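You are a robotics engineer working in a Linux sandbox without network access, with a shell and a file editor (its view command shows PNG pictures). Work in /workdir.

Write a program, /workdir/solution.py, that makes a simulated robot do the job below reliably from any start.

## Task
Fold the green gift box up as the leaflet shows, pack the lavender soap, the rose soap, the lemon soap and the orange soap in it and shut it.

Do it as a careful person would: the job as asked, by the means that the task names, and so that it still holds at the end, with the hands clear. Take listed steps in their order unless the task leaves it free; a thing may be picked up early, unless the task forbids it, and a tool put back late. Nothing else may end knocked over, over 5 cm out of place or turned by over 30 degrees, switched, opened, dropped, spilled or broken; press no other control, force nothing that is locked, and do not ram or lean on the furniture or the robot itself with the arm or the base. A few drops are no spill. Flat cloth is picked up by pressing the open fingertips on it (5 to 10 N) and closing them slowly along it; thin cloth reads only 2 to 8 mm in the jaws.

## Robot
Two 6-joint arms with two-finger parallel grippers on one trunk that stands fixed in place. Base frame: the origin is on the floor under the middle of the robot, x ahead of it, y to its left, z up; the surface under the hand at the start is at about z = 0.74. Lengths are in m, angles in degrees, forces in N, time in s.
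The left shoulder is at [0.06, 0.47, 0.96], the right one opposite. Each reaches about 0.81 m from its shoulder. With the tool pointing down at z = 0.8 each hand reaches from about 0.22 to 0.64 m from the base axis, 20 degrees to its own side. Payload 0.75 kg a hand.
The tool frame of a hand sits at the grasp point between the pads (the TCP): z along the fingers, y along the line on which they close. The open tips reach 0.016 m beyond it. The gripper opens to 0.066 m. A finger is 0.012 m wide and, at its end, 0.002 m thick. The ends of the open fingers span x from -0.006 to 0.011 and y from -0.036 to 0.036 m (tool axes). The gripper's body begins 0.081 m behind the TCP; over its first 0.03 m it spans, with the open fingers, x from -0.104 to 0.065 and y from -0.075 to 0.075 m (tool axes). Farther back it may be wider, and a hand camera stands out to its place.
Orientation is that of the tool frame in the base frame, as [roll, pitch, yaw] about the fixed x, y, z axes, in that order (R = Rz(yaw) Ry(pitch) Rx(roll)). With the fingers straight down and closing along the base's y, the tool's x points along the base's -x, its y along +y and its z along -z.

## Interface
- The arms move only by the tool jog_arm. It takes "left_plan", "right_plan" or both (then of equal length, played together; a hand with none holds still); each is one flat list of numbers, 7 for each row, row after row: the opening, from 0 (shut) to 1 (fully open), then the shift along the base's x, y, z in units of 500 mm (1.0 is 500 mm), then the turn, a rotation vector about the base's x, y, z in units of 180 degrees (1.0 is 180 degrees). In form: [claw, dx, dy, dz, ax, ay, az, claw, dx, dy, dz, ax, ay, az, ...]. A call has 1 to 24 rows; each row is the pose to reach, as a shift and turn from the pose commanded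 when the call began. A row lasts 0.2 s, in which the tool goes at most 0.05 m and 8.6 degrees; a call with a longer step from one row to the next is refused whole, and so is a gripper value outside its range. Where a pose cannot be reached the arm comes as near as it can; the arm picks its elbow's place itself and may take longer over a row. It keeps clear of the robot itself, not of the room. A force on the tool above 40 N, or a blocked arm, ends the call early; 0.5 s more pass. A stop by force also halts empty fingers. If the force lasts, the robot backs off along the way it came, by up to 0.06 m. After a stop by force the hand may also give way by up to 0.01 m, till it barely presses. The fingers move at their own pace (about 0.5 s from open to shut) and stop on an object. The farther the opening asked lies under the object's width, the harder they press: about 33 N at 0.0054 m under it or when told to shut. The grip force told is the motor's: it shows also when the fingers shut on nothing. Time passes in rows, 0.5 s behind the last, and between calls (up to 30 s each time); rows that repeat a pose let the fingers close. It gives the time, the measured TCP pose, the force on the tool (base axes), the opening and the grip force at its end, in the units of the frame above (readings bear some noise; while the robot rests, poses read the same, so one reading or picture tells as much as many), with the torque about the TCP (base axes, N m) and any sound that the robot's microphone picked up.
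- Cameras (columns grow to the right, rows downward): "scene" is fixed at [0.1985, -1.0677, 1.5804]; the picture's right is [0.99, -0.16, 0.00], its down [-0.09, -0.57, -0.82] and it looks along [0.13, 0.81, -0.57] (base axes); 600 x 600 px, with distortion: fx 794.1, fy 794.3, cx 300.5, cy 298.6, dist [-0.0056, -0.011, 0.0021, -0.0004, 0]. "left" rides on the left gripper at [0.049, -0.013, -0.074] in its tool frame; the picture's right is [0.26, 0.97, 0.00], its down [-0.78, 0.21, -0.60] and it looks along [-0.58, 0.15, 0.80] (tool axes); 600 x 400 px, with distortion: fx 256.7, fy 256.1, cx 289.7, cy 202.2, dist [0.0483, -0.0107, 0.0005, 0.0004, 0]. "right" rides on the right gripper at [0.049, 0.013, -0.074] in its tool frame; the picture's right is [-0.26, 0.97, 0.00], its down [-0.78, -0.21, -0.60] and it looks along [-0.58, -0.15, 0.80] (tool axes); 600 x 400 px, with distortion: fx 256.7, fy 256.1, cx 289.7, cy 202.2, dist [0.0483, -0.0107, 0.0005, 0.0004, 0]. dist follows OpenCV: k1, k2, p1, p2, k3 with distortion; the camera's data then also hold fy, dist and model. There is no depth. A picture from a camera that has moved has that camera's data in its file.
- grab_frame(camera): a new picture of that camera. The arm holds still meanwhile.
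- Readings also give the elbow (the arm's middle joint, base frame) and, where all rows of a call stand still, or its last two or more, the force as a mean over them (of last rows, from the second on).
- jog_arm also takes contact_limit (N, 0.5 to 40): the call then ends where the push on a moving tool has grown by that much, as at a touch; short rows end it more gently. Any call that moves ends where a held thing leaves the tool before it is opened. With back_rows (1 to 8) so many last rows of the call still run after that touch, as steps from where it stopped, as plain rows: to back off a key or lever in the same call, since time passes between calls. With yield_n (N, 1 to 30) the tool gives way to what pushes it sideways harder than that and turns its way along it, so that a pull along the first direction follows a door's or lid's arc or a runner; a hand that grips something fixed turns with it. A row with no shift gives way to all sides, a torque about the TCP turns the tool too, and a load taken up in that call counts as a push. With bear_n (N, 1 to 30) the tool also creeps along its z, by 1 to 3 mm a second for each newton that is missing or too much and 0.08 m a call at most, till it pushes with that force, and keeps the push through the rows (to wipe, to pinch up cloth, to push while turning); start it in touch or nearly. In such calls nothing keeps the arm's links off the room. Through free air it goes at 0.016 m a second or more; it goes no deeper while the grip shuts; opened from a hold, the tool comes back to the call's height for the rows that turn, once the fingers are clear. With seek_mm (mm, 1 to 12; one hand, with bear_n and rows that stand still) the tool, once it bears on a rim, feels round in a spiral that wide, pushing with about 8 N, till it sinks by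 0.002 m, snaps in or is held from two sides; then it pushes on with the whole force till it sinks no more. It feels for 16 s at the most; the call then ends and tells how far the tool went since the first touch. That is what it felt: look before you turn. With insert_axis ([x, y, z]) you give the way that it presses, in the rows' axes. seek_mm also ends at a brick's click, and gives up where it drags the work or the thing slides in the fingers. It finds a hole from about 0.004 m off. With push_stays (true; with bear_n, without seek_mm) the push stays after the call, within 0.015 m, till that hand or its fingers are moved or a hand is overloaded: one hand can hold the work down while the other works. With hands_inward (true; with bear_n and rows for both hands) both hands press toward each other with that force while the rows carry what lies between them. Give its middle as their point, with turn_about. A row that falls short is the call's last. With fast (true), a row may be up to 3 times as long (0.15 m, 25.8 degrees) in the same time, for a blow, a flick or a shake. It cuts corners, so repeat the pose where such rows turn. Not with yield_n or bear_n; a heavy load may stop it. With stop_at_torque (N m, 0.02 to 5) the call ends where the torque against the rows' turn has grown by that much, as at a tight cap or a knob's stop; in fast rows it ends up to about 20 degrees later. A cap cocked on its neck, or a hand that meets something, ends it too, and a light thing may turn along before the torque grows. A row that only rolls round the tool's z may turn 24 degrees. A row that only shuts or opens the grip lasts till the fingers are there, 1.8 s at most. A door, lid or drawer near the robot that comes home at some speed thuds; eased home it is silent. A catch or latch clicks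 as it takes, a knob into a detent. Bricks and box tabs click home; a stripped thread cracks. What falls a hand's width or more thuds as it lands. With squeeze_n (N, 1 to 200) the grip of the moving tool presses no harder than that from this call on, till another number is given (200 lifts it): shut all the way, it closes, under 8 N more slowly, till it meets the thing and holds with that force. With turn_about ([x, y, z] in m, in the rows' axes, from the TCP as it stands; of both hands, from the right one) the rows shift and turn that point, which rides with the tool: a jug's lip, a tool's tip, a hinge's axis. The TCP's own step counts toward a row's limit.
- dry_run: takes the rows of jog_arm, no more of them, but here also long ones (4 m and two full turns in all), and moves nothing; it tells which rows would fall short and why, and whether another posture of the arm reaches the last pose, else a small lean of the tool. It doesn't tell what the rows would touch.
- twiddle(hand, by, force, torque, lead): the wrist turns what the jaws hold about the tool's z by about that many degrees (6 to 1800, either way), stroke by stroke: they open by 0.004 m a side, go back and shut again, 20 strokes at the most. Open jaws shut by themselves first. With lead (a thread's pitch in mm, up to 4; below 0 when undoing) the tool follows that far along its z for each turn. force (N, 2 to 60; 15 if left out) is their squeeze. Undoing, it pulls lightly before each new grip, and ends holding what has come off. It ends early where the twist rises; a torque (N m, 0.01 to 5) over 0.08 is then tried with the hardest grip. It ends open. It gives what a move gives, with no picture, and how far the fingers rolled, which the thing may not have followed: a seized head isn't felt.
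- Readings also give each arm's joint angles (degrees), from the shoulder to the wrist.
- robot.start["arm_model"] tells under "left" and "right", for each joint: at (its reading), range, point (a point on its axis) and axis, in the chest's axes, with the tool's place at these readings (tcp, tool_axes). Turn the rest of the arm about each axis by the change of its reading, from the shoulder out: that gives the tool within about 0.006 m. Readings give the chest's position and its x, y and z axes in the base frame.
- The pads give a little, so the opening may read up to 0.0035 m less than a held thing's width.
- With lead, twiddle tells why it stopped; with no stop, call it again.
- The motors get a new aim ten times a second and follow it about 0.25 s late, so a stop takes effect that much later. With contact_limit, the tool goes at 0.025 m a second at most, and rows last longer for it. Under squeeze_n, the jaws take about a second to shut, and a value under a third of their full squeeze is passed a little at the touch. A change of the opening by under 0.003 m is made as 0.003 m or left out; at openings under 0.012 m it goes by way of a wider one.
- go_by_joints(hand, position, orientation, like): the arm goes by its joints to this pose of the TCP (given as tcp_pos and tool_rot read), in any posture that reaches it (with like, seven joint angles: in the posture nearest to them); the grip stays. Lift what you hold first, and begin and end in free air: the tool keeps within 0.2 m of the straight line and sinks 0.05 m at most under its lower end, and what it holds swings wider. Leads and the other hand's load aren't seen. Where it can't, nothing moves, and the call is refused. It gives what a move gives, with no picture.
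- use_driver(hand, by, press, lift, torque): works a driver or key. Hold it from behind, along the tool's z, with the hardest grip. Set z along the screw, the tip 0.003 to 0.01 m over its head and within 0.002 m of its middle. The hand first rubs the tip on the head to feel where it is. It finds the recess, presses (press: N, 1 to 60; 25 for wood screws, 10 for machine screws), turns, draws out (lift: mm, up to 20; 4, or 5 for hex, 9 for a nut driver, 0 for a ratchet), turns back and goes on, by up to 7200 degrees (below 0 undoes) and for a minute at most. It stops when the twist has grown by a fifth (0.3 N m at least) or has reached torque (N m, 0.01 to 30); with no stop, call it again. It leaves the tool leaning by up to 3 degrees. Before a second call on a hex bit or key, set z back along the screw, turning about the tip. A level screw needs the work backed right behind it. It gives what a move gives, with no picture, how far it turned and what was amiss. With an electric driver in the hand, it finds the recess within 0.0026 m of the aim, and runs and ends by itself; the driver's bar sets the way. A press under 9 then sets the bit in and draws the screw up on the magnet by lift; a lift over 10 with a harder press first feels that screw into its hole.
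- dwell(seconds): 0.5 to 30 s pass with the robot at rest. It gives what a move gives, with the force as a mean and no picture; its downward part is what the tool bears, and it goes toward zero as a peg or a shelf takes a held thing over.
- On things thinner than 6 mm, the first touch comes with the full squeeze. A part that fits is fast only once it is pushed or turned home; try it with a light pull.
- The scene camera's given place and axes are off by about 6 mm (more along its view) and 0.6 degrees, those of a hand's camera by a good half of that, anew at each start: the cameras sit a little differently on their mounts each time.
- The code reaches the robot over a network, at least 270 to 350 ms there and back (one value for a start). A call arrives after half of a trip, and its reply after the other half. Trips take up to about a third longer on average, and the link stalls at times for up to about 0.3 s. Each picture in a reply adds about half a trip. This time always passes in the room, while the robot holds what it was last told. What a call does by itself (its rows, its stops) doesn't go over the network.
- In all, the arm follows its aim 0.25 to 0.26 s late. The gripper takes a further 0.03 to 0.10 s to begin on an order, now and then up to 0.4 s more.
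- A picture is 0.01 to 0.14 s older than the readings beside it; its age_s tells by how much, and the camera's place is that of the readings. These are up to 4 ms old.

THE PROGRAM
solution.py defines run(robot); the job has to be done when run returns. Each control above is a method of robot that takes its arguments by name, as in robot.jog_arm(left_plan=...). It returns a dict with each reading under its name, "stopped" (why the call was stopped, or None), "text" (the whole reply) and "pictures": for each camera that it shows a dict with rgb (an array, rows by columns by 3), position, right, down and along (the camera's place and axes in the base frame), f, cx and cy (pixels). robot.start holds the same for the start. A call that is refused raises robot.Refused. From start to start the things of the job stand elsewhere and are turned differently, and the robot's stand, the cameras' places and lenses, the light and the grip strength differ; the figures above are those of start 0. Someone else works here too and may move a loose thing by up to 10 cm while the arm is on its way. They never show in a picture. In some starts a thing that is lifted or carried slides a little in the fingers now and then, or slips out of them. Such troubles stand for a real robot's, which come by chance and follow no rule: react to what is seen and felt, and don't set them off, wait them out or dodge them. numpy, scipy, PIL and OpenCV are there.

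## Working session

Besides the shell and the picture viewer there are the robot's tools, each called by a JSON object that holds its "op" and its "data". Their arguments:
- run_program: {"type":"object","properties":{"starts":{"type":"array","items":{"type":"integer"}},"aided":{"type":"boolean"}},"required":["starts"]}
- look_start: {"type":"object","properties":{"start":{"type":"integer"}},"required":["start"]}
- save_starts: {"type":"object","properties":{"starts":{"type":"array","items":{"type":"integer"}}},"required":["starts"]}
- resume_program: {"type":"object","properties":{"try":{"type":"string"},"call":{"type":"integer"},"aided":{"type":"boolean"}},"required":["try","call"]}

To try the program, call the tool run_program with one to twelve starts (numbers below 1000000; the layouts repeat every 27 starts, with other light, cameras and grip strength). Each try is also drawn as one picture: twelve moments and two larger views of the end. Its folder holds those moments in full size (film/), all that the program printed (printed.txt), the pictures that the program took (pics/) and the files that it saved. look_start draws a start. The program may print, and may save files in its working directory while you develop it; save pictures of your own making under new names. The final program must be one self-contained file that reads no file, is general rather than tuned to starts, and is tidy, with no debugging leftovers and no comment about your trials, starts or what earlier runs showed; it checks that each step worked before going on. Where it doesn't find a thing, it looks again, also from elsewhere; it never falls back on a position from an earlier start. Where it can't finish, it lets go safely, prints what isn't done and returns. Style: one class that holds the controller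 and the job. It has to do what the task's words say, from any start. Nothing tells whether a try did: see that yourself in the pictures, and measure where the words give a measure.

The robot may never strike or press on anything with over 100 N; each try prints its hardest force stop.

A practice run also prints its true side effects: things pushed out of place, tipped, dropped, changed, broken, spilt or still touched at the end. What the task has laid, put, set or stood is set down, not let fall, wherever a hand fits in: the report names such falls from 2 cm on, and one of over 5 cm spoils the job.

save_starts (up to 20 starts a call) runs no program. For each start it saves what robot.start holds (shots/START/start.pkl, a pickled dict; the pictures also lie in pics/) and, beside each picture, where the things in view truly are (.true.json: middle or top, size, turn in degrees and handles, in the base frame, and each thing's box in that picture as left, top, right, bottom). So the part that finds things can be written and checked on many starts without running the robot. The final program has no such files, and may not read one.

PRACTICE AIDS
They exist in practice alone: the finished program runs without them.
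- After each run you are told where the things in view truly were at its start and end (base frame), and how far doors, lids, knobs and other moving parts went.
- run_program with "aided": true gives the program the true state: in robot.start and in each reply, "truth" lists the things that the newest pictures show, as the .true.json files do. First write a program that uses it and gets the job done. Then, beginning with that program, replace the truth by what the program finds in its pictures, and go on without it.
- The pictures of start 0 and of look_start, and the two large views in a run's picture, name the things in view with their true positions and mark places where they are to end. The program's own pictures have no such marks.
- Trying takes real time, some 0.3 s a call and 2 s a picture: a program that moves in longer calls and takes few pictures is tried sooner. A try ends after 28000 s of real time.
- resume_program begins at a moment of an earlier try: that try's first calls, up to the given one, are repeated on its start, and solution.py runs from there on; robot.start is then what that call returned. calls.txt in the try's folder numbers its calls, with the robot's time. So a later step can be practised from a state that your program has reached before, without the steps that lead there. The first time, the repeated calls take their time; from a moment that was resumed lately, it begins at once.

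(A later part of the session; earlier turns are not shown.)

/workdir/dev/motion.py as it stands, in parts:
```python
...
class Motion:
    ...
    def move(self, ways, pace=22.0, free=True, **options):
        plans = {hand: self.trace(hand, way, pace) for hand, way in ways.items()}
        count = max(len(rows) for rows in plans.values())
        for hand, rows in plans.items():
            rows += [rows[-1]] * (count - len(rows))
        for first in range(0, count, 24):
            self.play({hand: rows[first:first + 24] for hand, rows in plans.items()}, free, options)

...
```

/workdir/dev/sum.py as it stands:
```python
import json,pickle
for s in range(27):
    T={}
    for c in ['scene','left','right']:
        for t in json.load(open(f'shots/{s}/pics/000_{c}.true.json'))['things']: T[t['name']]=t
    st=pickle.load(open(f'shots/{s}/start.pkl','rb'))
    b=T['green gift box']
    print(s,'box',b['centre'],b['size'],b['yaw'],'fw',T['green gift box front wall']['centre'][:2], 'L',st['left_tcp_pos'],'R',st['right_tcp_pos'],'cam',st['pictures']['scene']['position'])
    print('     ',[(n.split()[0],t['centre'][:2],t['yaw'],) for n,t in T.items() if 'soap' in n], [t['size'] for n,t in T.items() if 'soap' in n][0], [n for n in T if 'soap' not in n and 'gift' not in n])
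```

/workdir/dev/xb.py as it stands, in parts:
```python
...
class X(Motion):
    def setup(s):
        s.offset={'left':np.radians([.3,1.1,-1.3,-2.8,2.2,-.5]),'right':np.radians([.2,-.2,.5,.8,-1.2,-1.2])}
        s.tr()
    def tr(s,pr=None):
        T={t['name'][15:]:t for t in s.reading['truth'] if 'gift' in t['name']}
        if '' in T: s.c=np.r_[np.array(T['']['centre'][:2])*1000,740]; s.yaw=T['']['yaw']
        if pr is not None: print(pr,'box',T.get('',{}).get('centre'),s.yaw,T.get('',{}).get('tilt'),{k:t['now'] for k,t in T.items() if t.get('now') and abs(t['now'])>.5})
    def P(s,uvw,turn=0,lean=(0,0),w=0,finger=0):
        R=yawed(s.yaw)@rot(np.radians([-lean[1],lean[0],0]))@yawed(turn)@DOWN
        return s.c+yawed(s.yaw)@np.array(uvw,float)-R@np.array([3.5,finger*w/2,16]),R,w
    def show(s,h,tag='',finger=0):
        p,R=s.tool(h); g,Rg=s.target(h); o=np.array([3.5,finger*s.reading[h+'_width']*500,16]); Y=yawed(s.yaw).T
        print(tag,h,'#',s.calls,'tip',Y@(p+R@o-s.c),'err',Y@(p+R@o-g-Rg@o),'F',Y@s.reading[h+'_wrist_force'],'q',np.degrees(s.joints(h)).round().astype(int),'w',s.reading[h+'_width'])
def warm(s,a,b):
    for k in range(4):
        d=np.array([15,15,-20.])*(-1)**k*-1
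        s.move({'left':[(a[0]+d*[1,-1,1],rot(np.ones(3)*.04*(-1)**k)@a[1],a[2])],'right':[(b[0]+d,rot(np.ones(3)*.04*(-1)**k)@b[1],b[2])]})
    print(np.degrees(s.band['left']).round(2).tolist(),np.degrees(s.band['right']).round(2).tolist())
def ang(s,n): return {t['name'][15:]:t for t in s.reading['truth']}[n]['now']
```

```bash
cd /workdir; cat dev/xb.py; echo ------; cat dev/x.py; echo -----; cat dev/last.sh; cat dev/flat.py; cat dev/util.py
```

```text
import json,builtins
def print(*a): builtins.print(*a,file=open('log.txt','a'))
np.set_printoptions(precision=1,suppress=True,linewidth=200)
class X(Motion):
    def setup(s):
        s.offset={'left':np.radians([.3,1.1,-1.3,-2.8,2.2,-.5]),'right':np.radians([.2,-.2,.5,.8,-1.2,-1.2])}
        s.tr()
    def tr(s,pr=None):
        T={t['name'][15:]:t for t in s.reading['truth'] if 'gift' in t['name']}
        if '' in T: s.c=np.r_[np.array(T['']['centre'][:2])*1000,740]; s.yaw=T['']['yaw']
        if pr is not None: print(pr,'box',T.get('',{}).get('centre'),s.yaw,T.get('',{}).get('tilt'),{k:t['now'] for k,t in T.items() if t.get('now') and abs(t['now'])>.5})
    def P(s,uvw,turn=0,lean=(0,0),w=0,finger=0):
        R=yawed(s.yaw)@rot(np.radians([-lean[1],lean[0],0]))@yawed(turn)@DOWN
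        return s.c+yawed(s.yaw)@np.array(uvw,float)-R@np.array([3.5,finger*w/2,16]),R,w
    def show(s,h,tag='',finger=0):
        p,R=s.tool(h); g,Rg=s.target(h); o=np.array([3.5,finger*s.reading[h+'_width']*500,16]); Y=yawed(s.yaw).T
        print(tag,h,'#',s.calls,'tip',Y@(p+R@o-s.c),'err',Y@(p+R@o-g-Rg@o),'F',Y@s.reading[h+'_wrist_force'],'q',np.degrees(s.joints(h)).round().astype(int),'w',s.reading[h+'_width'])
def warm(s,a,b):
    for k in range(4):
        d=np.array([15,15,-20.])*(-1)**k*-1
        s.move({'left':[(a[0]+d*[1,-1,1],rot(np.ones(3)*.04*(-1)**k)@a[1],a[2])],'right':[(b[0]+d,rot(np.ones(3)*.04*(-1)**k)@b[1],b[2])]})
    print(np.degrees(s.band['left']).round(2).tolist(),np.degrees(s.band['right']).round(2).tolist())
def ang(s,n): return {t['name'][15:]:t for t in s.reading['truth']}[n]['now']
------
def run(robot):
    s=X(robot); s.setup()
    H=lambda u,z:s.P((u,5,z),0,(-18,18),50)
    L=(6,0); v=-10
    R=lambda u,z:s.P((u,v,z),90,L,66,-1)
    warm(s,H(-70,100),R(145,100))
    for z in (40,14,0):
        s.move({'left':[H(-65,z)]},free=z>5)
    s.show('left'); s.tr('held')
    for u,z in ((145,30),(143,8),(138,0)):
        s.move({'right':[R(u,z)]},free=z>3)
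    s.show('right',z,-1)
    s.move({'right':[R(125,-1)]},free=False); s.show('right','',-1); s.tr('   '); s.tr=lambda t,c=s.c,y=s.yaw,f=s.tr:(f(t),setattr(s,'c',c),setattr(s,'yaw',y))
    for u,z,hu in ((110,-1,-50),(110,6,-50),(110,12,-50),(108,18,-50),(105,24,-50),(100,28,-52),(95,30,-56),(86,30,-62)):
        s.move({'right':[R(u,z)],'left':[H(hu,0)]},free=False); s.show('right',(u,z),-1);  s.show('left'); s.tr('   ')
    if ang(s,'right side')<20: return
    for a in (90,105,120,135,150):
        s.move({'right':[R(86.5+32*np.cos(np.radians(b)),1.5+32*np.sin(np.radians(b))) for b in range(75,a+1,15)]},free=False); s.show('right',a,-1); s.tr('   ')
        s.move({'right':[R(86.5+32*np.cos(np.radians(b)),1.5+32*np.sin(np.radians(b))) for b in range(a,74,-15)]+[R(135,25)]},free=False); s.tr('back')
        s.reading=robot.dwell(seconds=5); s.tr('5s')
    s.reading=robot.dwell(seconds=30); s.tr('30s')
-----
cd /workdir; d=$(ls -d runs/* | tail -1); echo $d; cut -c1-${1:-260} $d/log.txt
import sys; sys.path.insert(0,'dev')
from util import *
exec(open('dev/base.py').read()); exec(open('dev/kin.py').read())
from scipy.optimize import least_squares
from scipy import ndimage as ni
np.set_printoptions(precision=1,suppress=True,linewidth=200)
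HALF=np.array([(0,307.7),(65,307.7),(75.2,267.7),(82,267.7),(82,260.5),(120.5,245.6),(120.5,175),(112,158),(101,143),(88,133),(82,132),(82,124.7),(86,124.7),(86,76.5),(89.5,76.5),(89.5,127.3),(123,127.3),(133,107),(133,73.2),(135,73.2),(135,-73.2),(133,-73.2),(133,-112),(123,-131.7),(89.5,-131.7),(89.5,-76.5),(86.5,-76.5),(86.5,-124.7),(83,-124.7),(81,-176),(63,-176),(62,-178.5),(32,-178.5),(31,-176),(0,-176)])
try: HALF=np.array(json.load(open('dev/half.json')))
except Exception: pass
POLY=np.vstack([HALF,HALF[::-1]*[-1,1]])/1000
RES=0.00025
def sdf():
    m=np.zeros((2800,1800),np.uint8)
    cv2.fillPoly(m,[np.round((POLY/RES+[900,1200])*16).astype(np.int32)],1,shift=4)
    return (ni.distance_transform_edt(1-m)-ni.distance_transform_edt(m)+np.where(m,.5,-.5)+.5)*RES
SD=sdf(); GY,GX=np.gradient(ni.gaussian_filter(SD,2)/RES)
def look(A,P): return ni.map_coordinates(A,[P[:,1]/RES+1200,P[:,0]/RES+900],order=1,mode='nearest')
def edge_pts(rgb):
    im=cv2.GaussianBlur(rgb.astype(np.float32),(0,0),0.8)
    g=np.log(im[...,1]+8)-np.log(im[...,0]+8)
    green=cv2.morphologyEx((g>0.28).astype(np.uint8),cv2.MORPH_OPEN,np.ones((3,3)))
    n,lab,st,_=cv2.connectedComponentsWithStats(green); green=np.isin(lab,np.where(st[:,4]>3000)[0][1:]).astype(np.uint8)
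    red=im[...,0]; gx=cv2.Sobel(red,cv2.CV_32F,1,0)/8; gy=cv2.Sobel(red,cv2.CV_32F,0,1)/8; mag=np.hypot(gx,gy)
    near=cv2.dilate(green,np.ones((9,9)))&~cv2.erode(green,np.ones((5,5)))&(mag>8)
    y,x=np.nonzero(near); nx=gx[y,x]/mag[y,x]; ny=gy[y,x]/mag[y,x]
    S=lambda A,d:ni.map_coordinates(A,[y+d*ny,x+d*nx],order=1,mode='nearest')
    a,b,c=S(mag,-1),mag[y,x],S(mag,1); ok=(b>a)&(b>=c)&(S(g,4)<.15)&(S(red,4)>1.5*S(red,-4))&(S(g,-5)>.28)&(x>5)&(y>5)&(x<rgb.shape[1]-6)&(y<rgb.shape[0]-6)
    d=0.5*(a-c)/(a-2*b+c-1e-9)
    return np.c_[x+d*nx,y+d*ny][ok]
def rays(c,uv):
    K=np.array([[c['f'],0,c['cx']],[0,c['fy'],c['cy']],[0,0,1.]])
    n=cv2.undistortPoints(uv[:,None].astype(float),K,np.array(c['dist'],float))[:,0]
    return np.c_[n,np.ones(len(n))]
def fit(c,pose):
    Rb=Rz(pose[2]); tb=np.r_[pose[:2],.74]
    r=rays(c,edge_pts(c['rgb'])); C0=np.c_[c['right'],c['down'],c['along']]; C0=Rot.from_matrix(C0).as_matrix()
    def pts(x):
        C=Rb.T@Rot.from_rotvec(x[3:]).as_matrix()@C0; o=Rb.T@(c['position']+x[:3]-tb); d=r@C.T
        at=lambda z:o+d*((z-o[2])/d[:,2])[:,None]
        P=at(.0015); out=look(GX,P)*d[:,0]+look(GY,P)*d[:,1]
        return at(np.where(out>0,.003,0.))
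    x=np.zeros(6)
    for sc in (.01,.004,.0015,.0005):
        x=least_squares(lambda x:np.r_[look(SD,pts(x)),x[:3]*sc*10,x[3:]*sc*2],x,loss='cauchy',f_scale=sc,diff_step=None,x_scale=[1,1,1,4,4,4]).x
    P=pts(x); e=look(SD,P)
    c2=dict(c); C=Rot.from_rotvec(x[3:]).as_matrix()@C0; c2.update(position=c['position']+x[:3],right=C[:,0],down=C[:,1],along=C[:,2])
    return x,P,e,c2
if __name__=='__main__':
    TP=json.load(open('dev/true_pose.json')); allP=[]; out=[]
    for s in (7,4,0):
        D=json.load(open(f'runs/004_start{s}/log.json'))
        for l in D['log']:
            if not l['pic']: continue
            c=dict(np.load(f'runs/004_start{s}/'+l['pic']))
            x,P,e,c2=fit(c,np.array(TP[s])); good=(abs(e)<.001).mean()
            Rw=Rot.from_rotvec(x[3:]); dt=x[:3]+Rw.apply(l['tcp_pos']-c['position'])-(l['tcp_pos']-c['position'])
            out.append(dict(s=s,h=l['h'],q=l['joint angles'],x=x.tolist(),dt=dt.tolist(),good=good,n=len(e),l=l,cam=c['position'].tolist()))
            if s==7: print(s,l['h'],len(e),round(good,2),x[:3]*1000,np.degrees(x[3:]),'tcp',dt*1000)
            if good>.7: allP.append(P)
    json.dump(out,open('dev/cal.json','w'))
    P=np.vstack(allP); np.save('dev/P.npy',P)
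    im=np.full((1040,600,3),255,np.uint8); 
    im=np.full((2050,620,3),255,np.uint8); f=lambda P:np.c_[abs(P[:,0])*4000,(0.32-P[:,1])*4000]
    cv2.polylines(im,[np.round(f(HALF/1000)).astype(np.int32)],False,(255,0,0))
    for u,v in f(P).round().astype(int):
        if 0<=v<2050 and u<620: im[v,u]=0
    Image.fromarray(np.hstack([im[:1025],im[1025:]])).save('dev/v.png')
import numpy as np, cv2, json, pickle
from PIL import Image
def load(path):
    c=json.load(open(path+'.json')); c={k:(np.array(v) if isinstance(v,list) else v) for k,v in c.items()}
    c['rgb']=np.array(Image.open(path+'.png').convert('RGB')); return c
def proj(c,P):
    d=np.asarray(P,float)-c['position']; z=d@c['along']; x=d@c['right']/z; y=d@c['down']/z
    k1,k2,p1,p2,k3=c['dist']; r2=x*x+y*y; f=1+k1*r2+k2*r2*r2+k3*r2**3
    xd=x*f+2*p1*x*y+p2*(r2+2*x*x); yd=y*f+p1*(r2+2*y*y)+2*p2*x*y
    return np.stack([c['f']*xd+c['cx'],c['fy']*yd+c['cy']],-1)
def ortho(c,ctr,yaw,xr,yr,res,z=0.743):
    xs=np.arange(xr[0],xr[1],res); ys=np.arange(yr[1],yr[0],-res); X,Y=np.meshgrid(xs,ys)
    a=np.radians(yaw); P=np.stack([ctr[0]+X*np.cos(a)-Y*np.sin(a),ctr[1]+X*np.sin(a)+Y*np.cos(a),0*X+z],-1)
    uv=proj(c,P).astype(np.float32)
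    return cv2.remap(c['rgb'],uv[...,0],uv[...,1],cv2.INTER_CUBIC)
```

```bash
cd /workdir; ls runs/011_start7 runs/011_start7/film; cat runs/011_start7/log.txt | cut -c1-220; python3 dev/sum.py
```

```text
runs/011_start7:
calls.txt
film
film.png
log.txt
pics
printed.txt
solution.py

runs/011_start7/film:
00_0s.png
01_0s.png
02_6s.png
03_6s.png
04_12s.png
05_12s.png
06_18s.png
07_18s.png
08_24s.png
09_24s.png
10_27s.png
11_27s.png
[0.16, 1.17, 0.58, 0.0, 0.24, 0.0] [0.16, 1.52, 0.67, 0.23, 0.54, 0.3]
 left # 7 tip [-61.5   0.3  11.2] err [ 3.5 -4.7 11.2] F [-10.4   8.1  19.2] q [ 62  31 112  17   8  27] w 0.0488
held box [0.331, 0.004, 0.741] -23.0 0 {}
0 right # 10 tip [138.9 -11.1   0.4] err [ 1.  -1.1  0.4] F [ 4.8  6.5 12.8] q [ 47  59  51   5  73 -20] w 0.0658
 right # 11 tip [135.7 -11.5   1.1] err [10.7 -1.5  2.1] F [11.2 14.1 -4.8] q [ 47  58  53   5  71 -20] w 0.066
    box [0.332, 0.003, 0.741] -23.0 0 {'right side': 0.9}
(110, -1) right # 12 tip [134.  -15.8   3.4] err [24.  -5.8  4.4] F [16.4 13.3 -4.5] q [ 48  56  56   4  69 -18] w 0.066
 left # 12 tip [-52.3  -3.2  11.3] err [-2.3 -8.2 11.3] F [-17.1   8.9  21.2] q [ 62  33 108  17  12  27] w 0.0488
    box [0.331, 0.0, 0.741] -24.0 0 {'right side': 3.2}
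(110, 6) right # 13 tip [133.5 -17.1   9.7] err [23.5 -7.1  3.7] F [10.9 -1.1 -5.4] q [ 48  56  56   4  70 -18] w 0.066
 left # 13 tip [-51.4  -3.8  11.4] err [-1.4 -8.8 11.4] F [-17.6   8.3  21.6] q [ 62  33 108  16  12  28] w 0.0488
    box [0.33, 0.0, 0.741] -24.0 0 {'right side': 11.4}
(110, 12) right # 14 tip [132.6 -17.5  13.2] err [22.6 -7.5  1.2] F [11.6  0.7 -6.1] q [ 48  56  56   4  71 -18] w 0.066
 left # 14 tip [-49.7  -4.4  11.6] err [ 0.3 -9.4 11.6] F [-14.4   6.   21. ] q [ 62  33 108  16  11  27] w 0.0488
    box [0.33, -0.001, 0.741] -24.0 0 {'right side': 15.7}
(108, 18) right # 15 tip [130.5 -17.4  19. ] err [22.5 -7.4  1. ] F [ 9.2 -3.4 -5.6] q [ 48  55  56   4  72 -18] w 0.066
 left # 15 tip [-49.7  -4.3  11. ] err [ 0.3 -9.3 11. ] F [-11.4   3.8  19.9] q [ 62  33 108  18  11  25] w 0.0488
    box [0.33, -0.001, 0.741] -25.0 0 {'right side': 22.8}
(105, 24) right # 16 tip [103.8  -8.8  28.5] err [-1.2  1.2  4.5] F [ 4.7 11.1 -3.4] q [ 50  54  56   5  72 -17] w 0.066
 left # 16 tip [-49.3  -3.2  10.7] err [ 0.7 -8.2 10.7] F [-8.3  1.1 15. ] q [ 62  33 108  16  11  28] w 0.0476
    box [0.331, 0.0, 0.741] -25.0 0 {'right side': 5.3}
(100, 28) right # 17 tip [100.  -10.1  31.4] err [ 0.  -0.1  3.4] F [ 3.9 13.2 -4.3] q [ 51  53  57   5  72 -17] w 0.066
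 left # 17 tip [-48.7  -3.6  11. ] err [ 3.3 -8.6 11. ] F [-0.6 -4.  19.2] q [ 62  33 108  16  11  28] w 0.0478
    box [0.331, 0.0, 0.741] -25.0 0 {'right side': 5.3}
(95, 30) right # 18 tip [95.1 -9.9 33.3] err [0.1 0.1 3.3] F [ 4.1 14.9 -3.2] q [ 51  53  57   5  72 -16] w 0.066
 left # 18 tip [-48.6  -2.9  10.9] err [ 7.4 -7.9 10.9] F [ 5.1 -7.3 15. ] q [ 62  33 108  16  10  27] w 0.0476
    box [0.331, 0.0, 0.741] -25.0 0 {'right side': 5.3}
(86, 30) right # 19 tip [86.2 -9.  32.7] err [0.2 1.  2.7] F [ 4.1 14.8 -2.3] q [ 52  52  59   5  71 -16] w 0.066
 left # 19 tip [-51.5  -1.7  10.8] err [10.5 -6.7 10.8] F [11.4 -6.1 11.9] q [ 62  32 109  16   9  27] w 0.048
    box [0.33, 0.002, 0.741] -25.0 0 {'right side': 5.3}
0 box [0.378, 0.081, 0.741] [0.173, 0.153, 0.003] 4.0 fw [0.385, -0.019] L [0.3505, 0.047, 0.9933] R [0.4184, -0.4298, 1.0298] cam [ 0.1985 -1.0677  1.5804]
      [('lavender', [0.414, -0.27], 112.0), ('rose', [0.31, -0.249], 76.0), ('lemon', [0.398, -0.146], 37.0), ('orange', [0.524, -0.268], -22.0)] [0.06, 0.04, 0.018] []
1 box [0.327, 0.172, 0.741] [0.173, 0.153, 0.003] 20.0 fw [0.362, 0.078] L [0.3259, 0.1386, 1.0458] R [0.3636, -0.206, 1.0006] cam [0.3177 0.8884 1.3795]
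      [('lavender', [0.333, -0.214], 130.0), ('rose', [0.499, -0.278], 152.0), ('lemon', [0.481, -0.097], -103.0), ('orange', [0.588, -0.169], -87.0)] [0.06, 0.04, 0.018] []
2 box [0.422, 0.197, 0.741] [0.173, 0.153, 0.003] 19.0 fw [0.455, 0.102] L [0.2738, 0.0953, 1.0621] R [0.3359, -0.1112, 0.9985] cam [-0.3267 -0.8914  2.0208]
      [('lavender', [0.315, -0.248], -19.0), ('rose', [0.321, -0.101], 124.0), ('lemon', [0.496, -0.046], 34.0), ('orange', [0.431, -0.212], 75.0)] [0.06, 0.04, 0.018] []
3 box [0.367, 0.095, 0.741] [0.173, 0.153, 0.003] -11.0 fw [0.347, -0.004] L [0.2896, -0.0078, 0.9444] R [0.3573, -0.3477, 1.0665] cam [0.363  0.7218 1.448 ]
      [('lavender', [0.344, -0.185], 20.0), ('rose', [0.301, -0.284], 114.0), ('lemon', [0.482, -0.189], -23.0), ('orange', [0.436, -0.355], -120.0)] [0.06, 0.04, 0.018] []
4 box [0.311, 0.092, 0.741] [0.173, 0.153, 0.003] -1.0 fw [0.309, -0.009] L [0.2871, 0.0449, 1.0556] R [0.4227, -0.3313, 0.9949] cam [-0.0831 -0.1575  2.0763]
      [('lavender', [0.405, -0.182], 7.0), ('rose', [0.512, -0.066], -107.0), ('lemon', [0.541, -0.16], 129.0), ('orange', [0.47, -0.356], 43.0)] [0.06, 0.04, 0.018] []
5 box [0.38, 0.206, 0.741] [0.173, 0.153, 0.003] -3.0 fw [0.375, 0.105] L [0.3141, 0.1639, 1.0525] R [0.3411, -0.0951, 1.0063] cam [0.3166 0.8455 1.4259]
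      [('lavender', [0.336, -0.124], 105.0), ('rose', [0.503, -0.165], -127.0), ('lemon', [0.514, 0.031], 11.0), ('orange', [0.521, -0.043], 28.0)] [0.06, 0.04, 0.018] []
6 box [0.349, 0.046, 0.741] [0.173, 0.153, 0.003] 38.0 fw [0.412, -0.033] L [0.3543, 0.0201, 0.9999] R [0.3261, -0.3376, 1.0222] cam [-0.0648  0.0096  2.1138]
      [('lavender', [0.301, -0.197], 104.0), ('rose', [0.305, -0.28], -36.0), ('lemon', [0.445, -0.238], -160.0), ('orange', [0.426, -0.342], -18.0)] [0.06, 0.04, 0.018] []
7 box [0.328, 0.01, 0.741] [0.173, 0.153, 0.003] -23.0 fw [0.288, -0.082] L [0.2893, 0.0016, 0.9443] R [0.3674, -0.4331, 1.0644] cam [-0.2386  0.581   1.7783]
      [('lavender', [0.302, -0.336], -40.0), ('rose', [0.541, -0.19], -144.0), ('lemon', [0.372, -0.245], -47.0), ('orange', [0.435, -0.343], -50.0)] [0.06, 0.04, 0.018] []
8 box [0.382, 0.132, 0.741] [0.173, 0.153, 0.003] 34.0 fw [0.438, 0.048] L [0.2663, 0.1155, 1.0732] R [0.3106, -0.1711, 1.0608] cam [ 0.1138 -0.9491  1.5152]
      [('lavender', [0.357, -0.21], 30.0), ('rose', [0.268, -0.091], -81.0), ('lemon', [0.35, -0.103], -60.0), ('orange', [0.52, -0.073], -91.0)] [0.06, 0.04, 0.018] []
9 box [0.45, 0.244, 0.741] [0.173, 0.153, 0.003] 3.0 fw [0.456, 0.143] L [0.3596, 0.2132, 1.0614] R [0.2813, -0.0665, 0.946] cam [0.1058 0.8396 1.4344]
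      [('lavender', [0.323, 0.008], 2.0), ('rose', [0.289, -0.096], 158.0), ('lemon', [0.449, -0.043], -118.0), ('orange', [0.428, -0.201], -9.0)] [0.06, 0.04, 0.018] []
10 box [0.328, 0.134, 0.741] [0.173, 0.153, 0.003] 17.0 fw [0.357, 0.038] L [0.34, 0.0995, 1.0132] R [0.3168, -0.1583, 1.0263] cam [ 0.0952 -0.4211  1.6084]
      [('lavender', [0.506, -0.202], 87.0), ('rose', [0.447, -0.109], 4.0), ('lemon', [0.379, -0.24], 135.0), ('orange', [0.32, -0.107], 136.0)] [0.06, 0.04, 0.018] []
11 box [0.364, 0.113, 0.741] [0.173, 0.153, 0.003] 29.0 fw [0.413, 0.024] L [0.2894, -0.0143, 0.9436] R [0.3069, -0.3181, 1.0669] cam [0.1946 0.8177 1.3667]
      [('lavender', [0.396, -0.253], 30.0), ('rose', [0.315, -0.375], -179.0), ('lemon', [0.493, -0.221], 35.0), ('orange', [0.309, -0.295], 90.0)] [0.06, 0.04, 0.018] []
12 box [0.468, 0.154, 0.741] [0.173, 0.153, 0.003] 3.0 fw [0.474, 0.053] L [0.3393, 0.1013, 0.9964] R [0.4344, -0.3313, 0.9714] cam [0.4093 0.8469 1.4287]
      [('lavender', [0.336, -0.126], 48.0), ('rose', [0.551, -0.187], -180.0), ('lemon', [0.647, -0.263], 146.0), ('orange', [0.378, -0.258], 80.0)] [0.06, 0.04, 0.018] []
13 box [0.327, 0.121, 0.741] [0.173, 0.153, 0.003] 9.0 fw [0.342, 0.021] L [0.3912, 0.1481, 0.9813] R [0.3666, -0.2012, 1.0052] cam [0.2999 0.8676 1.3959]
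      [('lavender', [0.442, -0.195], -93.0), ('rose', [0.434, -0.124], 5.0), ('lemon', [0.342, -0.164], 74.0), ('orange', [0.606, -0.077], 145.0)] [0.06, 0.04, 0.018] []
14 box [0.313, 0.241, 0.741] [0.173, 0.153, 0.003] 29.0 fw [0.362, 0.153] L [0.3747, 0.1853, 1.0031] R [0.2808, -0.0727, 1.0377] cam [0.1982 0.8833 1.467 ]
      [('lavender', [0.488, -0.031], -99.0), ('rose', [0.288, -0.115], 97.0), ('lemon', [0.39, -0.048], -96.0), ('orange', [0.47, -0.187], 144.0)] [0.06, 0.04, 0.018] []
15 box [0.291, 0.143, 0.741] [0.173, 0.153, 0.003] -9.0 fw [0.274, 0.044] L [0.3353, 0.1161, 1.0388] R [0.3652, -0.2036, 1.0445] cam [ 0.3502 -0.6683  1.3234]
      [('lavender', [0.385, -0.17], -40.0), ('rose', [0.386, -0.099], 177.0), ('lemon', [0.484, -0.033], -113.0), ('orange', [0.499, -0.203], -103.0)] [0.06, 0.04, 0.018] []
16 box [0.438, 0.18, 0.741] [0.173, 0.153, 0.003] -21.0 fw [0.402, 0.086] L [0.3377, 0.1066, 0.9909] R [0.3696, -0.1956, 1.0049] cam [0.2514 0.8037 1.4503]
      [('lavender', [0.471, -0.239], 139.0), ('rose', [0.34, -0.115], -12.0), ('lemon', [0.265, -0.202], 87.0), ('orange', [0.548, -0.144], 100.0)] [0.06, 0.04, 0.018] []
17 box [0.343, 0.153, 0.741] [0.173, 0.153, 0.003] 16.0 fw [0.371, 0.056] L [0.3365, 0.11, 1.0098] R [0.3227, -0.1453, 1.0567] cam [0.0603 0.2481 1.7598]
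      [('lavender', [0.57, -0.227], 78.0), ('rose', [0.465, -0.298], 157.0), ('lemon', [0.329, -0.119], 142.0), ('orange', [0.479, -0.059], -144.0)] [0.06, 0.04, 0.018] []
18 box [0.453, 0.118, 0.741] [0.173, 0.153, 0.003] 9.0 fw [0.469, 0.018] L [0.3446, 0.0812, 1.003] R [0.3907, -0.2281, 0.9713] cam [ 0.0732 -0.4773  1.548 ]
      [('rose', [0.299, -0.122], -92.0), ('lemon', [0.615, -0.182], 141.0), ('orange', [0.42, -0.221], 44.0)] [0.06, 0.04, 0.018] []
19 box [0.345, 0.166, 0.741] [0.173, 0.153, 0.003] -2.0 fw [0.341, 0.065] L [0.3149, 0.1612, 1.0433] R [0.3273, -0.1354, 1.0612] cam [ 0.3125 -0.6518  1.3414]
      [('lavender', [0.536, 0.134], -84.0), ('rose', [0.415, -0.177], -42.0), ('lemon', [0.563, -0.061], -87.0), ('orange', [0.537, -0.212], -148.0)] [0.06, 0.04, 0.018] []
20 box [0.279, 0.219, 0.741] [0.173, 0.153, 0.003] -4.0 fw [0.272, 0.118] L [0.3614, 0.2106, 1.021] R [0.3297, -0.1285, 1.0103] cam [0.1932 0.9838 1.1806]
      [('lavender', [0.496, -0.033], -63.0), ('rose', [0.316, -0.212], -125.0), ('lemon', [0.279, -0.025], -15.0), ('orange', [0.407, -0.26], 47.0)] [0.06, 0.04, 0.018] ['leaflet']
21 box [0.459, 0.198, 0.741] [0.173, 0.153, 0.003] 32.0 fw [0.512, 0.112] L [0.3903, 0.1494, 0.9454] R [0.3793, -0.1753, 0.9842] cam [ 0.01   -0.2435  1.583 ]
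      [('lavender', [0.346, -0.054], 102.0), ('rose', [0.456, -0.098], 118.0), ('lemon', [0.54, -0.14], -3.0), ('orange', [0.325, -0.143], 22.0)] [0.06, 0.04, 0.018] []
22 box [0.514, 0.227, 0.741] [0.173, 0.153, 0.003] -3.0 fw [0.508, 0.126] L [0.4172, 0.2322, 0.9691] R [0.3437, -0.0837, 0.9773] cam [0.1301 0.6023 1.6045]
      [('lavender', [0.501, -0.188], -61.0), ('rose', [0.345, 0.029], -26.0), ('lemon', [0.39, -0.074], -83.0), ('orange', [0.488, -0.074], 6.0)] [0.06, 0.04, 0.018] []
23 box [0.411, 0.093, 0.741] [0.173, 0.153, 0.003] 33.0 fw [0.466, 0.009] L [0.2892, -0.0004, 0.9444] R [0.4067, -0.3316, 1.0008] cam [-0.1346 -0.3346  1.5871]
      [('lavender', [0.273, -0.101], -94.0), ('rose', [0.298, -0.339], 18.0), ('lemon', [0.325, -0.209], 40.0), ('orange', [0.457, -0.29], -12.0)] [0.06, 0.04, 0.018] []
24 box [0.361, 0.116, 0.741] [0.173, 0.153, 0.003] 0.0 fw [0.361, 0.015] L [0.3543, 0.0167, 1.0102] R [0.3858, -0.3144, 0.979] cam [-0.0047 -0.6604  1.956 ]
      [('lavender', [0.313, -0.154], -79.0), ('rose', [0.366, -0.28], -150.0), ('lemon', [0.471, -0.175], 2.0), ('orange', [0.49, -0.354], 103.0)] [0.06, 0.04, 0.018] ['leaflet']
25 box [0.397, 0.226, 0.741] [0.173, 0.153, 0.003] 30.0 fw [0.448, 0.14] L [0.3923, 0.2606, 1.03] R [0.3287, -0.1312, 1.045] cam [-0.1649 -0.6812  2.2632]
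      [('lavender', [0.528, -0.045], -43.0), ('rose', [0.323, -0.023], 40.0), ('lemon', [0.379, -0.22], 122.0), ('orange', [0.424, -0.103], 96.0)] [0.06, 0.04, 0.018] []
26 box [0.277, 0.118, 0.741] [0.173, 0.153, 0.003] -23.0 fw [0.238, 0.025] L [0.3904, 0.1508, 0.9792] R [0.3125, -0.1674, 1.0453] cam [-0.5042  0.7707  2.1192]
      [('lavender', [0.579, -0.106], -163.0), ('rose', [0.371, -0.191], 23.0), ('lemon', [0.365, -0.102], 25.0), ('orange', [0.281, -0.127], -74.0)] [0.06, 0.04, 0.018] ['leaflet']
```

View /workdir/start0/pics/000_scene.png

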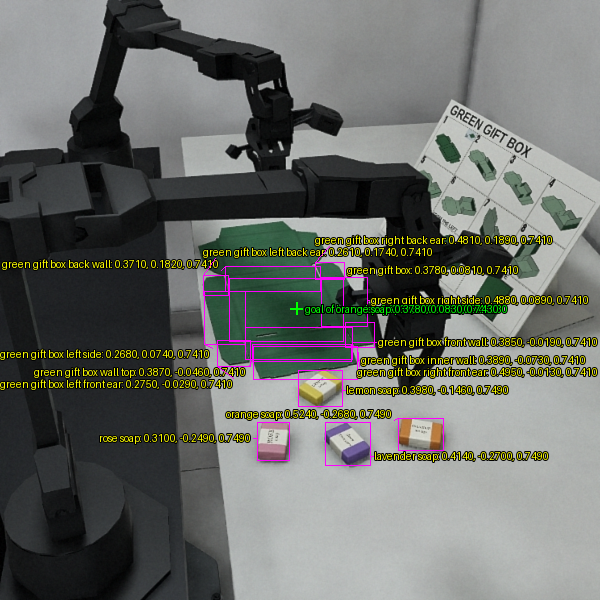

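```bash
cd /workdir; cat > dev/x.py <<'EOF'
def run(robot):
    s=X(robot); s.setup()
    H=lambda u,z:s.P((u,5,z),0,(-18,18),50)
    v=-10
    R=lambda u,z,l=6:s.P((u,v,z),90,(l,0),66,-1)
    warm(s,H(-70,100),R(145,100))
    for z in (40,14,0):
        s.move({'left':[H(-65,z)]},free=z>5)
    s.show('left'); s.tr('held')
    for u,z in ((145,30),(143,8),(138,0)):
        s.move({'right':[R(u,z)]},free=z>3)
    s.move({'right':[R(125,-1)]},free=False); s.show('right','',-1); s.tr('   '); s.tr=lambda t,c=s.c,y=s.yaw,f=s.tr:(f(t),setattr(s,'c',c),setattr(s,'yaw',y))
    A=lambda a,r:(86.5+r*np.cos(np.radians(a)),48.5*np.sin(np.radians(a))-(48.5-r)*.42*np.sin(np.radians(a))-1)
    for a in (0,8,16,22,28,34,40,46):
        s.move({'right':[R(*A(a,20),6+a/3)],'left':[H(-48,0)]},free=False); s.show('right',a,-1); s.tr('   ')
    if ang(s,'right side')<25:
        s.move({'right':[R(120,50,20),R(150,30,20),R(145,8,20)],'left':[H(-58,0)]},free=True); s.tr('off')
        for u,z in ((140,0),(122,0),(115,8),(110,15),(100,20),(92,22)):
            s.move({'right':[R(u,z,20)]},free=False); s.show('right',(u,z),-1); s.tr('   ')
    if ang(s,'right side')<20: return
    B=lambda b:R(86.5+32*np.cos(np.radians(b)),1.5+32*np.sin(np.radians(b)),10)
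    for a in (75,90,105,120,135,150):
        s.move({'right':[B(b) for b in range(60,a+1,15)]},free=False); s.show('right',a,-1); s.tr('   ')
        s.move({'right':[B(b) for b in range(a,59,-15)]+[R(135,15,10)]},free=False); s.tr('back')
        s.reading=robot.dwell(seconds=5); s.tr('5s')
    s.reading=robot.dwell(seconds=30); s.tr('30s')
EOF
cat dev/motion.py dev/xb.py dev/x.py > solution.py
```

```text
(no output)
```

{"op": "run_program", "data": {"starts": [7], "aided": true}}

```text
start 7: the program ran to its end; ended at 126 s after 45 calls; force stops 0; side effects: wr gift is still touched; picture: runs/012_start7/film.png
truly, at the start (base frame, m): green gift box middle [0.328, 0.01, 0.741], turned -23.0 degrees; lavender soap middle [0.302, -0.336, 0.749], turned -40.0 degrees; green gift box inside top [0.329, 0.012, 0.743], turned -23.0 degrees; rose soap middle [0.541, -0.19, 0.749], turned -144.0 degrees; lemon soap middle [0.372, -0.245, 0.749], turned -47.0 degrees; orange soap middle [0.435, -0.343, 0.749], turned -50.0 degrees; green gift box left side middle [0.227, 0.054, 0.741], turned to 0.0 degrees (shut 90.0, open 0.0); green gift box front wall middle [0.288, -0.082, 0.741], turned to -0.0 degrees (shut 90.0, open 0.0); green gift box wall top middle [0.278, -0.108, 0.741], turned to -0.0 degrees (shut 90.0, open 0.0); green gift box back wall middle [0.368, 0.103, 0.741], turned to -0.0 degrees (shut 90.0, open 0.0); green gift box inner wall middle [0.267, -0.132, 0.741], turned to 0.0 degrees (shut 90.0, open 0.0); green gift box right side middle [0.43, -0.034, 0.741], turned to 0.0 degrees (shut 90.0, open 0.0); green gift box left back ear middle [0.267, 0.146, 0.741], turned to 0.0 degrees (shut 90.0, open 0.0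); green gift box right front ear middle [0.389, -0.128, 0.741], turned to -0.0 degrees (shut 90.0, open 0.0); green gift box right back ear middle [0.47, 0.058, 0.741], turned to 0.0 degrees (shut 90.0, open 0.0); green gift box lid middle [0.406, 0.19, 0.741], turned to 0.0 degrees (shut 90.0, open 0.0)
truly, at the end (base frame, m): green gift box middle [0.324, 0.006, 0.741], turned -26.0 degrees; lavender soap middle [0.302, -0.336, 0.749], turned -40.0 degrees; green gift box inside top [0.325, 0.007, 0.743], turned -26.0 degrees; rose soap middle [0.541, -0.19, 0.749], turned -144.0 degrees; lemon soap middle [0.372, -0.245, 0.749], turned -47.0 degrees; orange soap middle [0.435, -0.343, 0.749], turned -50.0 degrees; green gift box right side middle [0.412, -0.036, 0.763], turned to 63.3 degrees (shut 90.0, open 0.0); green gift box left side middle [0.224, 0.053, 0.742], turned to 0.0 degrees (shut 90.0, open 0.0); green gift box right front ear middle [0.367, -0.129, 0.763], turned to -0.0 degrees (shut 90.0, open 0.0); green gift box right back ear middle [0.455, 0.054, 0.763], turned to 0.0 degrees (shut 90.0, open 0.0); green gift box back wall middle [0.367, 0.096, 0.741], turned to 0.0 degrees (shut 90.0, open 0.0); green gift box front wall middle [0.28, -0.085, 0.742], turned to 0.0 degrees (shut 90.0, open 0.0); green gift box left back ear middle [0.268, 0.144, 0.742], turned to 0.1 degrees (shut 90.0, open 0.0); green gift box wall top middle [0.269, -0.11, 0.742], turned to -0.0 degrees (shut 90.0, open 0.0); green gift box inner wall middle [0.257, -0.134, 0.742], turned to -0.0 degrees (shut 90.0, open 0.0); green gift box lid middle [0.409, 0.183, 0.742], turned to -0.0 degrees (shut 90.0, open 0.0)
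truly, parts that move: green gift box left side turns from 90 (shut) to 0 (open) degrees: 0 at the start, 0 to 0 on the way, 0 at the end; green gift box front wall turns from 90 (shut) to 0 (open) degrees: -0 at the start, -0 to 0.1 on the way, 0 at the end; green gift box wall top turns from 90 (shut) to 0 (open) degrees: -0 at the start, -0 to -0 on the way, -0 at the end; green gift box back wall turns from 90 (shut) to 0 (open) degrees: -0 at the start, -0 to -0 on the way, 0 at the end; green gift box inner wall turns from 90 (shut) to 0 (open) degrees: 0 at the start, 0 to 0 on the way, -0 at the end; green gift box right side turns from 90 (shut) to 0 (open) degrees: 0 at the start, 0 to 121.7 on the way, 63.3 at the end; green gift box left back ear turns from 90 (shut) to 0 (open) degrees: 0 at the start, 0 to 0.1 on the way, 0.1 at the end; green gift box right front ear turns from 90 (shut) to 0 (open) degrees: -0 at the start, -0 to -0 on the way, -0 at the end
```

```bash
/workdir/dev/last.sh 150
```

```text
runs/012_start7
[0.16, 1.17, 0.58, 0.0, 0.17, 0.0] [0.14, 1.54, 0.74, 0.19, 0.57, 0.28]
 left # 7 tip [-62.2  -0.3  11.7] err [ 2.8 -5.3 11.7] F [-9.5  7.9 18.5] q [ 62  30 113  18   8  25] w 0.049
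held box [0.33, 0.005, 0.741] -23.0 0 {}
 right # 11 tip [135.8 -12.5   1.1] err [10.8 -2.5  2.1] F [11.6 15.7 -5.1] q [ 48  58  53   5  71 -19] w 0.066
    box [0.331, 0.004, 0.741] -23.0 0 {'right side': 1.2}
0 right # 12 tip [133.1 -17.    3.4] err [26.6 -7.   4.4] F [16.5 14.4 -4.7] q [ 48  56  56   4  70 -18] w 0.066
    box [0.329, 0.002, 0.741] -24.0 0 {'right side': 3.3}
8 right # 13 tip [132.1 -19.1   6.5] err [25.7 -9.1  2.4] F [  9.  -13.    0.8] q [ 47  56  55   6  72 -20] w 0.066
    box [0.328, 0.002, 0.741] -25.0 0 {'right side': 7.4}
16 right # 14 tip [131.1 -19.5  10.2] err [25.4 -9.5  1.1] F [  7.9 -14.    0.2] q [ 46  57  54   8  74 -21] w 0.066
    box [0.327, 0.001, 0.741] -25.0 0 {'right side': 11.1}
22 right # 15 tip [130.2 -19.5  12.3] err [25.2 -9.5 -0.3] F [  7.5 -15.3  -0.3] q [ 46  58  52  10  76 -22] w 0.066
    box [0.327, 0.001, 0.741] -25.0 0 {'right side': 13.9}
28 right # 16 tip [129.8 -19.5  14.2] err [25.6 -9.5 -1.9] F [  8.2 -12.3  -0.6] q [ 45  58  52  12  77 -23] w 0.066
    box [0.327, 0.001, 0.741] -25.0 0 {'right side': 16.2}
34 right # 17 tip [128.3 -19.7  19.4] err [25.2 -9.7 -0. ] F [  6.2 -16.3   0.8] q [ 44  58  50  13  80 -23] w 0.066
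    box [0.327, 0.001, 0.741] -25.0 0 {'right side': 22.7}
40 right # 18 tip [110.  -13.6  21.8] err [ 8.2 -3.6 -0.7] F [ -5.4 -12.6   0.8] q [ 45  59  48  17  82 -24] w 0.066
    box [0.328, 0.001, 0.741] -25.0 0 {'right side': 5.5}
46 right # 19 tip [ 96.8 -10.9  23.8] err [-3.6 -0.9 -1.5] F [ -5.4 -12.5   1.1] q [ 46  59  47  19  83 -24] w 0.066
    box [0.329, 0.001, 0.741] -25.0 0 {'right side': 5.5}
off box [0.328, 0.003, 0.741] -25.0 0 {'right side': 5.5}
(140, 0) right # 21 tip [141.2 -10.9   1.5] err [ 1.4 -0.9  1.5] F [5.4 2.8 8.7] q [ 42  66  37  17  86 -26] w 0.0656
    box [0.328, 0.003, 0.741] -25.0 0 {'right side': 5.5}
(122, 0) right # 22 tip [129.5 -10.1   2.9] err [ 7.5 -0.1  2.9] F [10.4 15.5 -4.3] q [ 43  64  42  17  83 -26] w 0.066
    box [0.327, 0.003, 0.741] -25.0 0 {'right side': 7.2}
(115, 8) right # 23 tip [127.3 -11.6  10. ] err [12.3 -1.6  2. ] F [13.9 16.9 -5.2] q [ 43  62  44  17  83 -25] w 0.066
    box [0.326, 0.003, 0.741] -26.0 0 {'right side': 16.6}
(110, 15) right # 24 tip [125.5 -12.   16. ] err [15.5 -2.   1. ] F [14.2 16.9 -5.6] q [ 44  61  45  17  83 -24] w 0.066
    box [0.326, 0.003, 0.741] -26.0 0 {'right side': 23.4}
(100, 20) right # 25 tip [119.6 -12.4  24.4] err [19.6 -2.4  4.4] F [13.9 14.1 -4. ] q [ 44  59  46  17  82 -24] w 0.066
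    box [0.325, 0.003, 0.741] -26.0 0 {'right side': 34.4}
(92, 22) right # 26 tip [115.9 -12.8  29.7] err [23.9 -2.8  7.7] F [15.1 13.5 -2.1] q [ 44  58  48  17  82 -23] w 0.066
    box [0.325, 0.004, 0.741] -26.0 0 {'right side': 42.8}
75 right # 27 tip [108.9 -11.7  35.7] err [14.1 -1.7  3.3] F [10.1 14.3 -3.5] q [ 49  54  54   8  76 -19] w 0.066
    box [0.325, 0.004, 0.741] -26.0 0 {'right side': 55.3}
back box [0.325, 0.004, 0.741] -26.0 0 {'right side': 25.8}
5s box [0.325, 0.004, 0.741] -26.0 0 {'right side': 25.8}
90 right # 29 tip [100.7 -10.2  41.5] err [14.2 -0.2  8. ] F [10.  12.4 -0.5] q [ 49  53  55   9  75 -18] w 0.066
    box [0.325, 0.004, 0.741] -26.0 0 {'right side': 66.8}
back box [0.324, 0.005, 0.741] -26.0 0 {'right side': 32.1}
5s box [0.324, 0.005, 0.741] -26.0 0 {'right side': 32.1}
105 right # 31 tip [88.7 -9.5 40.3] err [10.5  0.5  7.9] F [ 7.6 14.8 -1.1] q [ 51  52  57   9  74 -17] w 0.066
    box [0.324, 0.005, 0.741] -26.0 0 {'right side': 80.1}
back box [0.324, 0.005, 0.741] -26.0 0 {'right side': 39.4}
5s box [0.324, 0.005, 0.741] -26.0 0 {'right side': 39.4}
120 right # 33 tip [82.8 -8.6 39.8] err [12.3  1.4 10.6] F [ 7.9 12.6 -0.4] q [ 51  52  58   9  73 -16] w 0.066
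    box [0.324, 0.005, 0.741] -26.0 0 {'right side': 88.5}
back box [0.324, 0.005, 0.741] -26.0 0 {'right side': 44.3}
5s box [0.324, 0.005, 0.741] -26.0 0 {'right side': 44.3}
135 right # 35 tip [74.8 -8.3 34.8] err [10.9  1.7 10.7] F [ 7.6 11.7  1.9] q [ 52  52  59   9  72 -16] w 0.066
    box [0.324, 0.005, 0.741] -26.0 0 {'right side': 100.7}
back box [0.324, 0.005, 0.741] -26.0 0 {'right side': 50.9}
5s box [0.324, 0.005, 0.741] -26.0 0 {'right side': 50.9}
150 right # 37 tip [66.4 -8.9 26.6] err [7.6 1.1 9.1] F [4.1 3.8 7.2] q [ 53  52  60   9  70 -16] w 0.066
    box [0.324, 0.005, 0.741] -26.0 0 {'right side': 121.7}
back box [0.324, 0.005, 0.741] -26.0 0 {'right side': 63.3}
5s box [0.324, 0.005, 0.741] -26.0 0 {'right side': 63.3}
30s box [0.324, 0.006, 0.741] -26.0 0 {'right side': 63.3}
```

```bash
cd /workdir
python3 - <<'EOF'
s=open('dev/x.py').read()
i=s.index("    for a in (75,90")
s=s[:i]+'''    B=lambda b,r=30:R(86.5+r*np.cos(np.radians(b)),1.5+r*np.sin(np.radians(b)),10)
    s.move({'right':[B(b) for b in range(60,136,15)]},free=False); s.tr('135')
    back=lambda a:(s.move({'right':[B(b) for b in range(a,59,-15)]+[R(135,15,10)]},free=False),s.tr('back'))
    back(135)
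    s.move({'right':[B(b) for b in range(60,136,15)]},free=False); s.tr('135')
    s.reading=robot.dwell(seconds=30); s.tr('30s')
    back(135)
    for b in (165,180,195,215):
        s.move({'right':[B(b) for b in range(60,b+1,15)]},free=False); s.show('right',b,-1); s.tr('  ')
        back(b)
    # reverse fold
    s.move({'right':[R(135,70,10),R(70,70,10),R(70,35,10)]})
    for u,z in ((90,33),(110,25),(120,10),(122,-5)):
        s.move({'right':[R(u,z,10)]},free=False); s.show('right',(u,z),-1); s.tr('  ')
        s.move({'right':[R(70,35,10)]},free=False); s.tr('back')
'''
open('dev/x.py','w').write(s)
EOF
cat dev/motion.py dev/xb.py dev/x.py > solution.py
```

```text
(no output)
```

{"op": "run_program", "data": {"starts": [7], "aided": true}}

```text
start 7: the program ran to its end; ended at 114 s after 48 calls; force stops 0; side effects: wr gift is still touched; picture: runs/013_start7/film.png
truly, at the start (base frame, m): green gift box middle [0.328, 0.01, 0.741], turned -23.0 degrees; lavender soap middle [0.302, -0.336, 0.749], turned -40.0 degrees; green gift box inside top [0.329, 0.012, 0.743], turned -23.0 degrees; rose soap middle [0.541, -0.19, 0.749], turned -144.0 degrees; lemon soap middle [0.372, -0.245, 0.749], turned -47.0 degrees; orange soap middle [0.435, -0.343, 0.749], turned -50.0 degrees; green gift box left side middle [0.227, 0.054, 0.741], turned to 0.0 degrees (shut 90.0, open 0.0); green gift box front wall middle [0.288, -0.082, 0.741], turned to -0.0 degrees (shut 90.0, open 0.0); green gift box wall top middle [0.278, -0.108, 0.741], turned to -0.0 degrees (shut 90.0, open 0.0); green gift box back wall middle [0.368, 0.103, 0.741], turned to -0.0 degrees (shut 90.0, open 0.0); green gift box inner wall middle [0.267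, -0.132, 0.741], turned to 0.0 degrees (shut 90.0, open 0.0); green gift box right side middle [0.43, -0.034, 0.741], turned to 0.0 degrees (shut 90.0, open 0.0); green gift box left back ear middle [0.267, 0.146, 0.741], turned to 0.0 degrees (shut 90.0, open 0.0); green gift box right front ear middle [0.389, -0.128, 0.741], turned to -0.0 degrees (shut 90.0, open 0.0); green gift box right back ear middle [0.47, 0.058, 0.741], turned to 0.0 degrees (shut 90.0, open 0.0); green gift box lid middle [0.406, 0.19, 0.741], turned to 0.0 degrees (shut 90.0, open 0.0)
truly, at the end (base frame, m): green gift box middle [0.321, 0.004, 0.741], turned -27.0 degrees; lavender soap middle [0.302, -0.336, 0.749], turned -40.0 degrees; green gift box inside top [0.322, 0.006, 0.743], turned -27.0 degrees; rose soap middle [0.541, -0.19, 0.749], turned -144.0 degrees; lemon soap middle [0.372, -0.245, 0.749], turned -47.0 degrees; orange soap middle [0.435, -0.343, 0.749], turned -50.0 degrees; green gift box left side middle [0.223, 0.055, 0.742], turned to 0.0 degrees (shut 90.0, open 0.0); green gift box right side middle [0.418, -0.045, 0.752], turned to 24.6 degrees (shut 90.0, open 0.0); green gift box back wall middle [0.368, 0.094, 0.741], turned to 0.0 degrees (shut 90.0, open 0.0); green gift box front wall middle [0.275, -0.085, 0.742], turned to 0.0 degrees (shut 90.0, open 0.0); green gift box left back ear middle [0.269, 0.144, 0.742], turned to 0.1 degrees (shut 90.0, open 0.0); green gift box right back ear middle [0.464, 0.044, 0.752], turned to 0.2 degrees (shut 90.0, open 0.0); green gift box right front ear middle [0.371, -0.136, 0.752], turned to 0.2 degrees (shut 90.0, open 0.0); green gift box wall top middle [0.263, -0.11, 0.742], turned to -0.0 degrees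 (shut 90.0, open 0.0); green gift box inner wall middle [0.25, -0.134, 0.742], turned to -0.0 degrees (shut 90.0, open 0.0); green gift box lid middle [0.411, 0.179, 0.742], turned to -0.0 degrees (shut 90.0, open 0.0)
truly, parts that move: green gift box left side turns from 90 (shut) to 0 (open) degrees: 0 at the start, 0 to 0 on the way, 0 at the end; green gift box front wall turns from 90 (shut) to 0 (open) degrees: -0 at the start, -0 to 0.1 on the way, 0 at the end; green gift box wall top turns from 90 (shut) to 0 (open) degrees: -0 at the start, -0 to -0 on the way, -0 at the end; green gift box back wall turns from 90 (shut) to 0 (open) degrees: -0 at the start, -0 to -0 on the way, 0 at the end; green gift box inner wall turns from 90 (shut) to 0 (open) degrees: 0 at the start, 0 to 0 on the way, -0 at the end; green gift box right side turns from 90 (shut) to 0 (open) degrees: 0 at the start, 0 to 136.3 on the way, 24.6 at the end; green gift box left back ear turns from 90 (shut) to 0 (open) degrees: 0 at the start, 0 to 0.1 on the way, 0.1 at the end; green gift box right front ear turns from 90 (shut) to 0 (open) degrees: -0 at the start, -3.6 to 0.2 on the way, 0.2 at the end
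```

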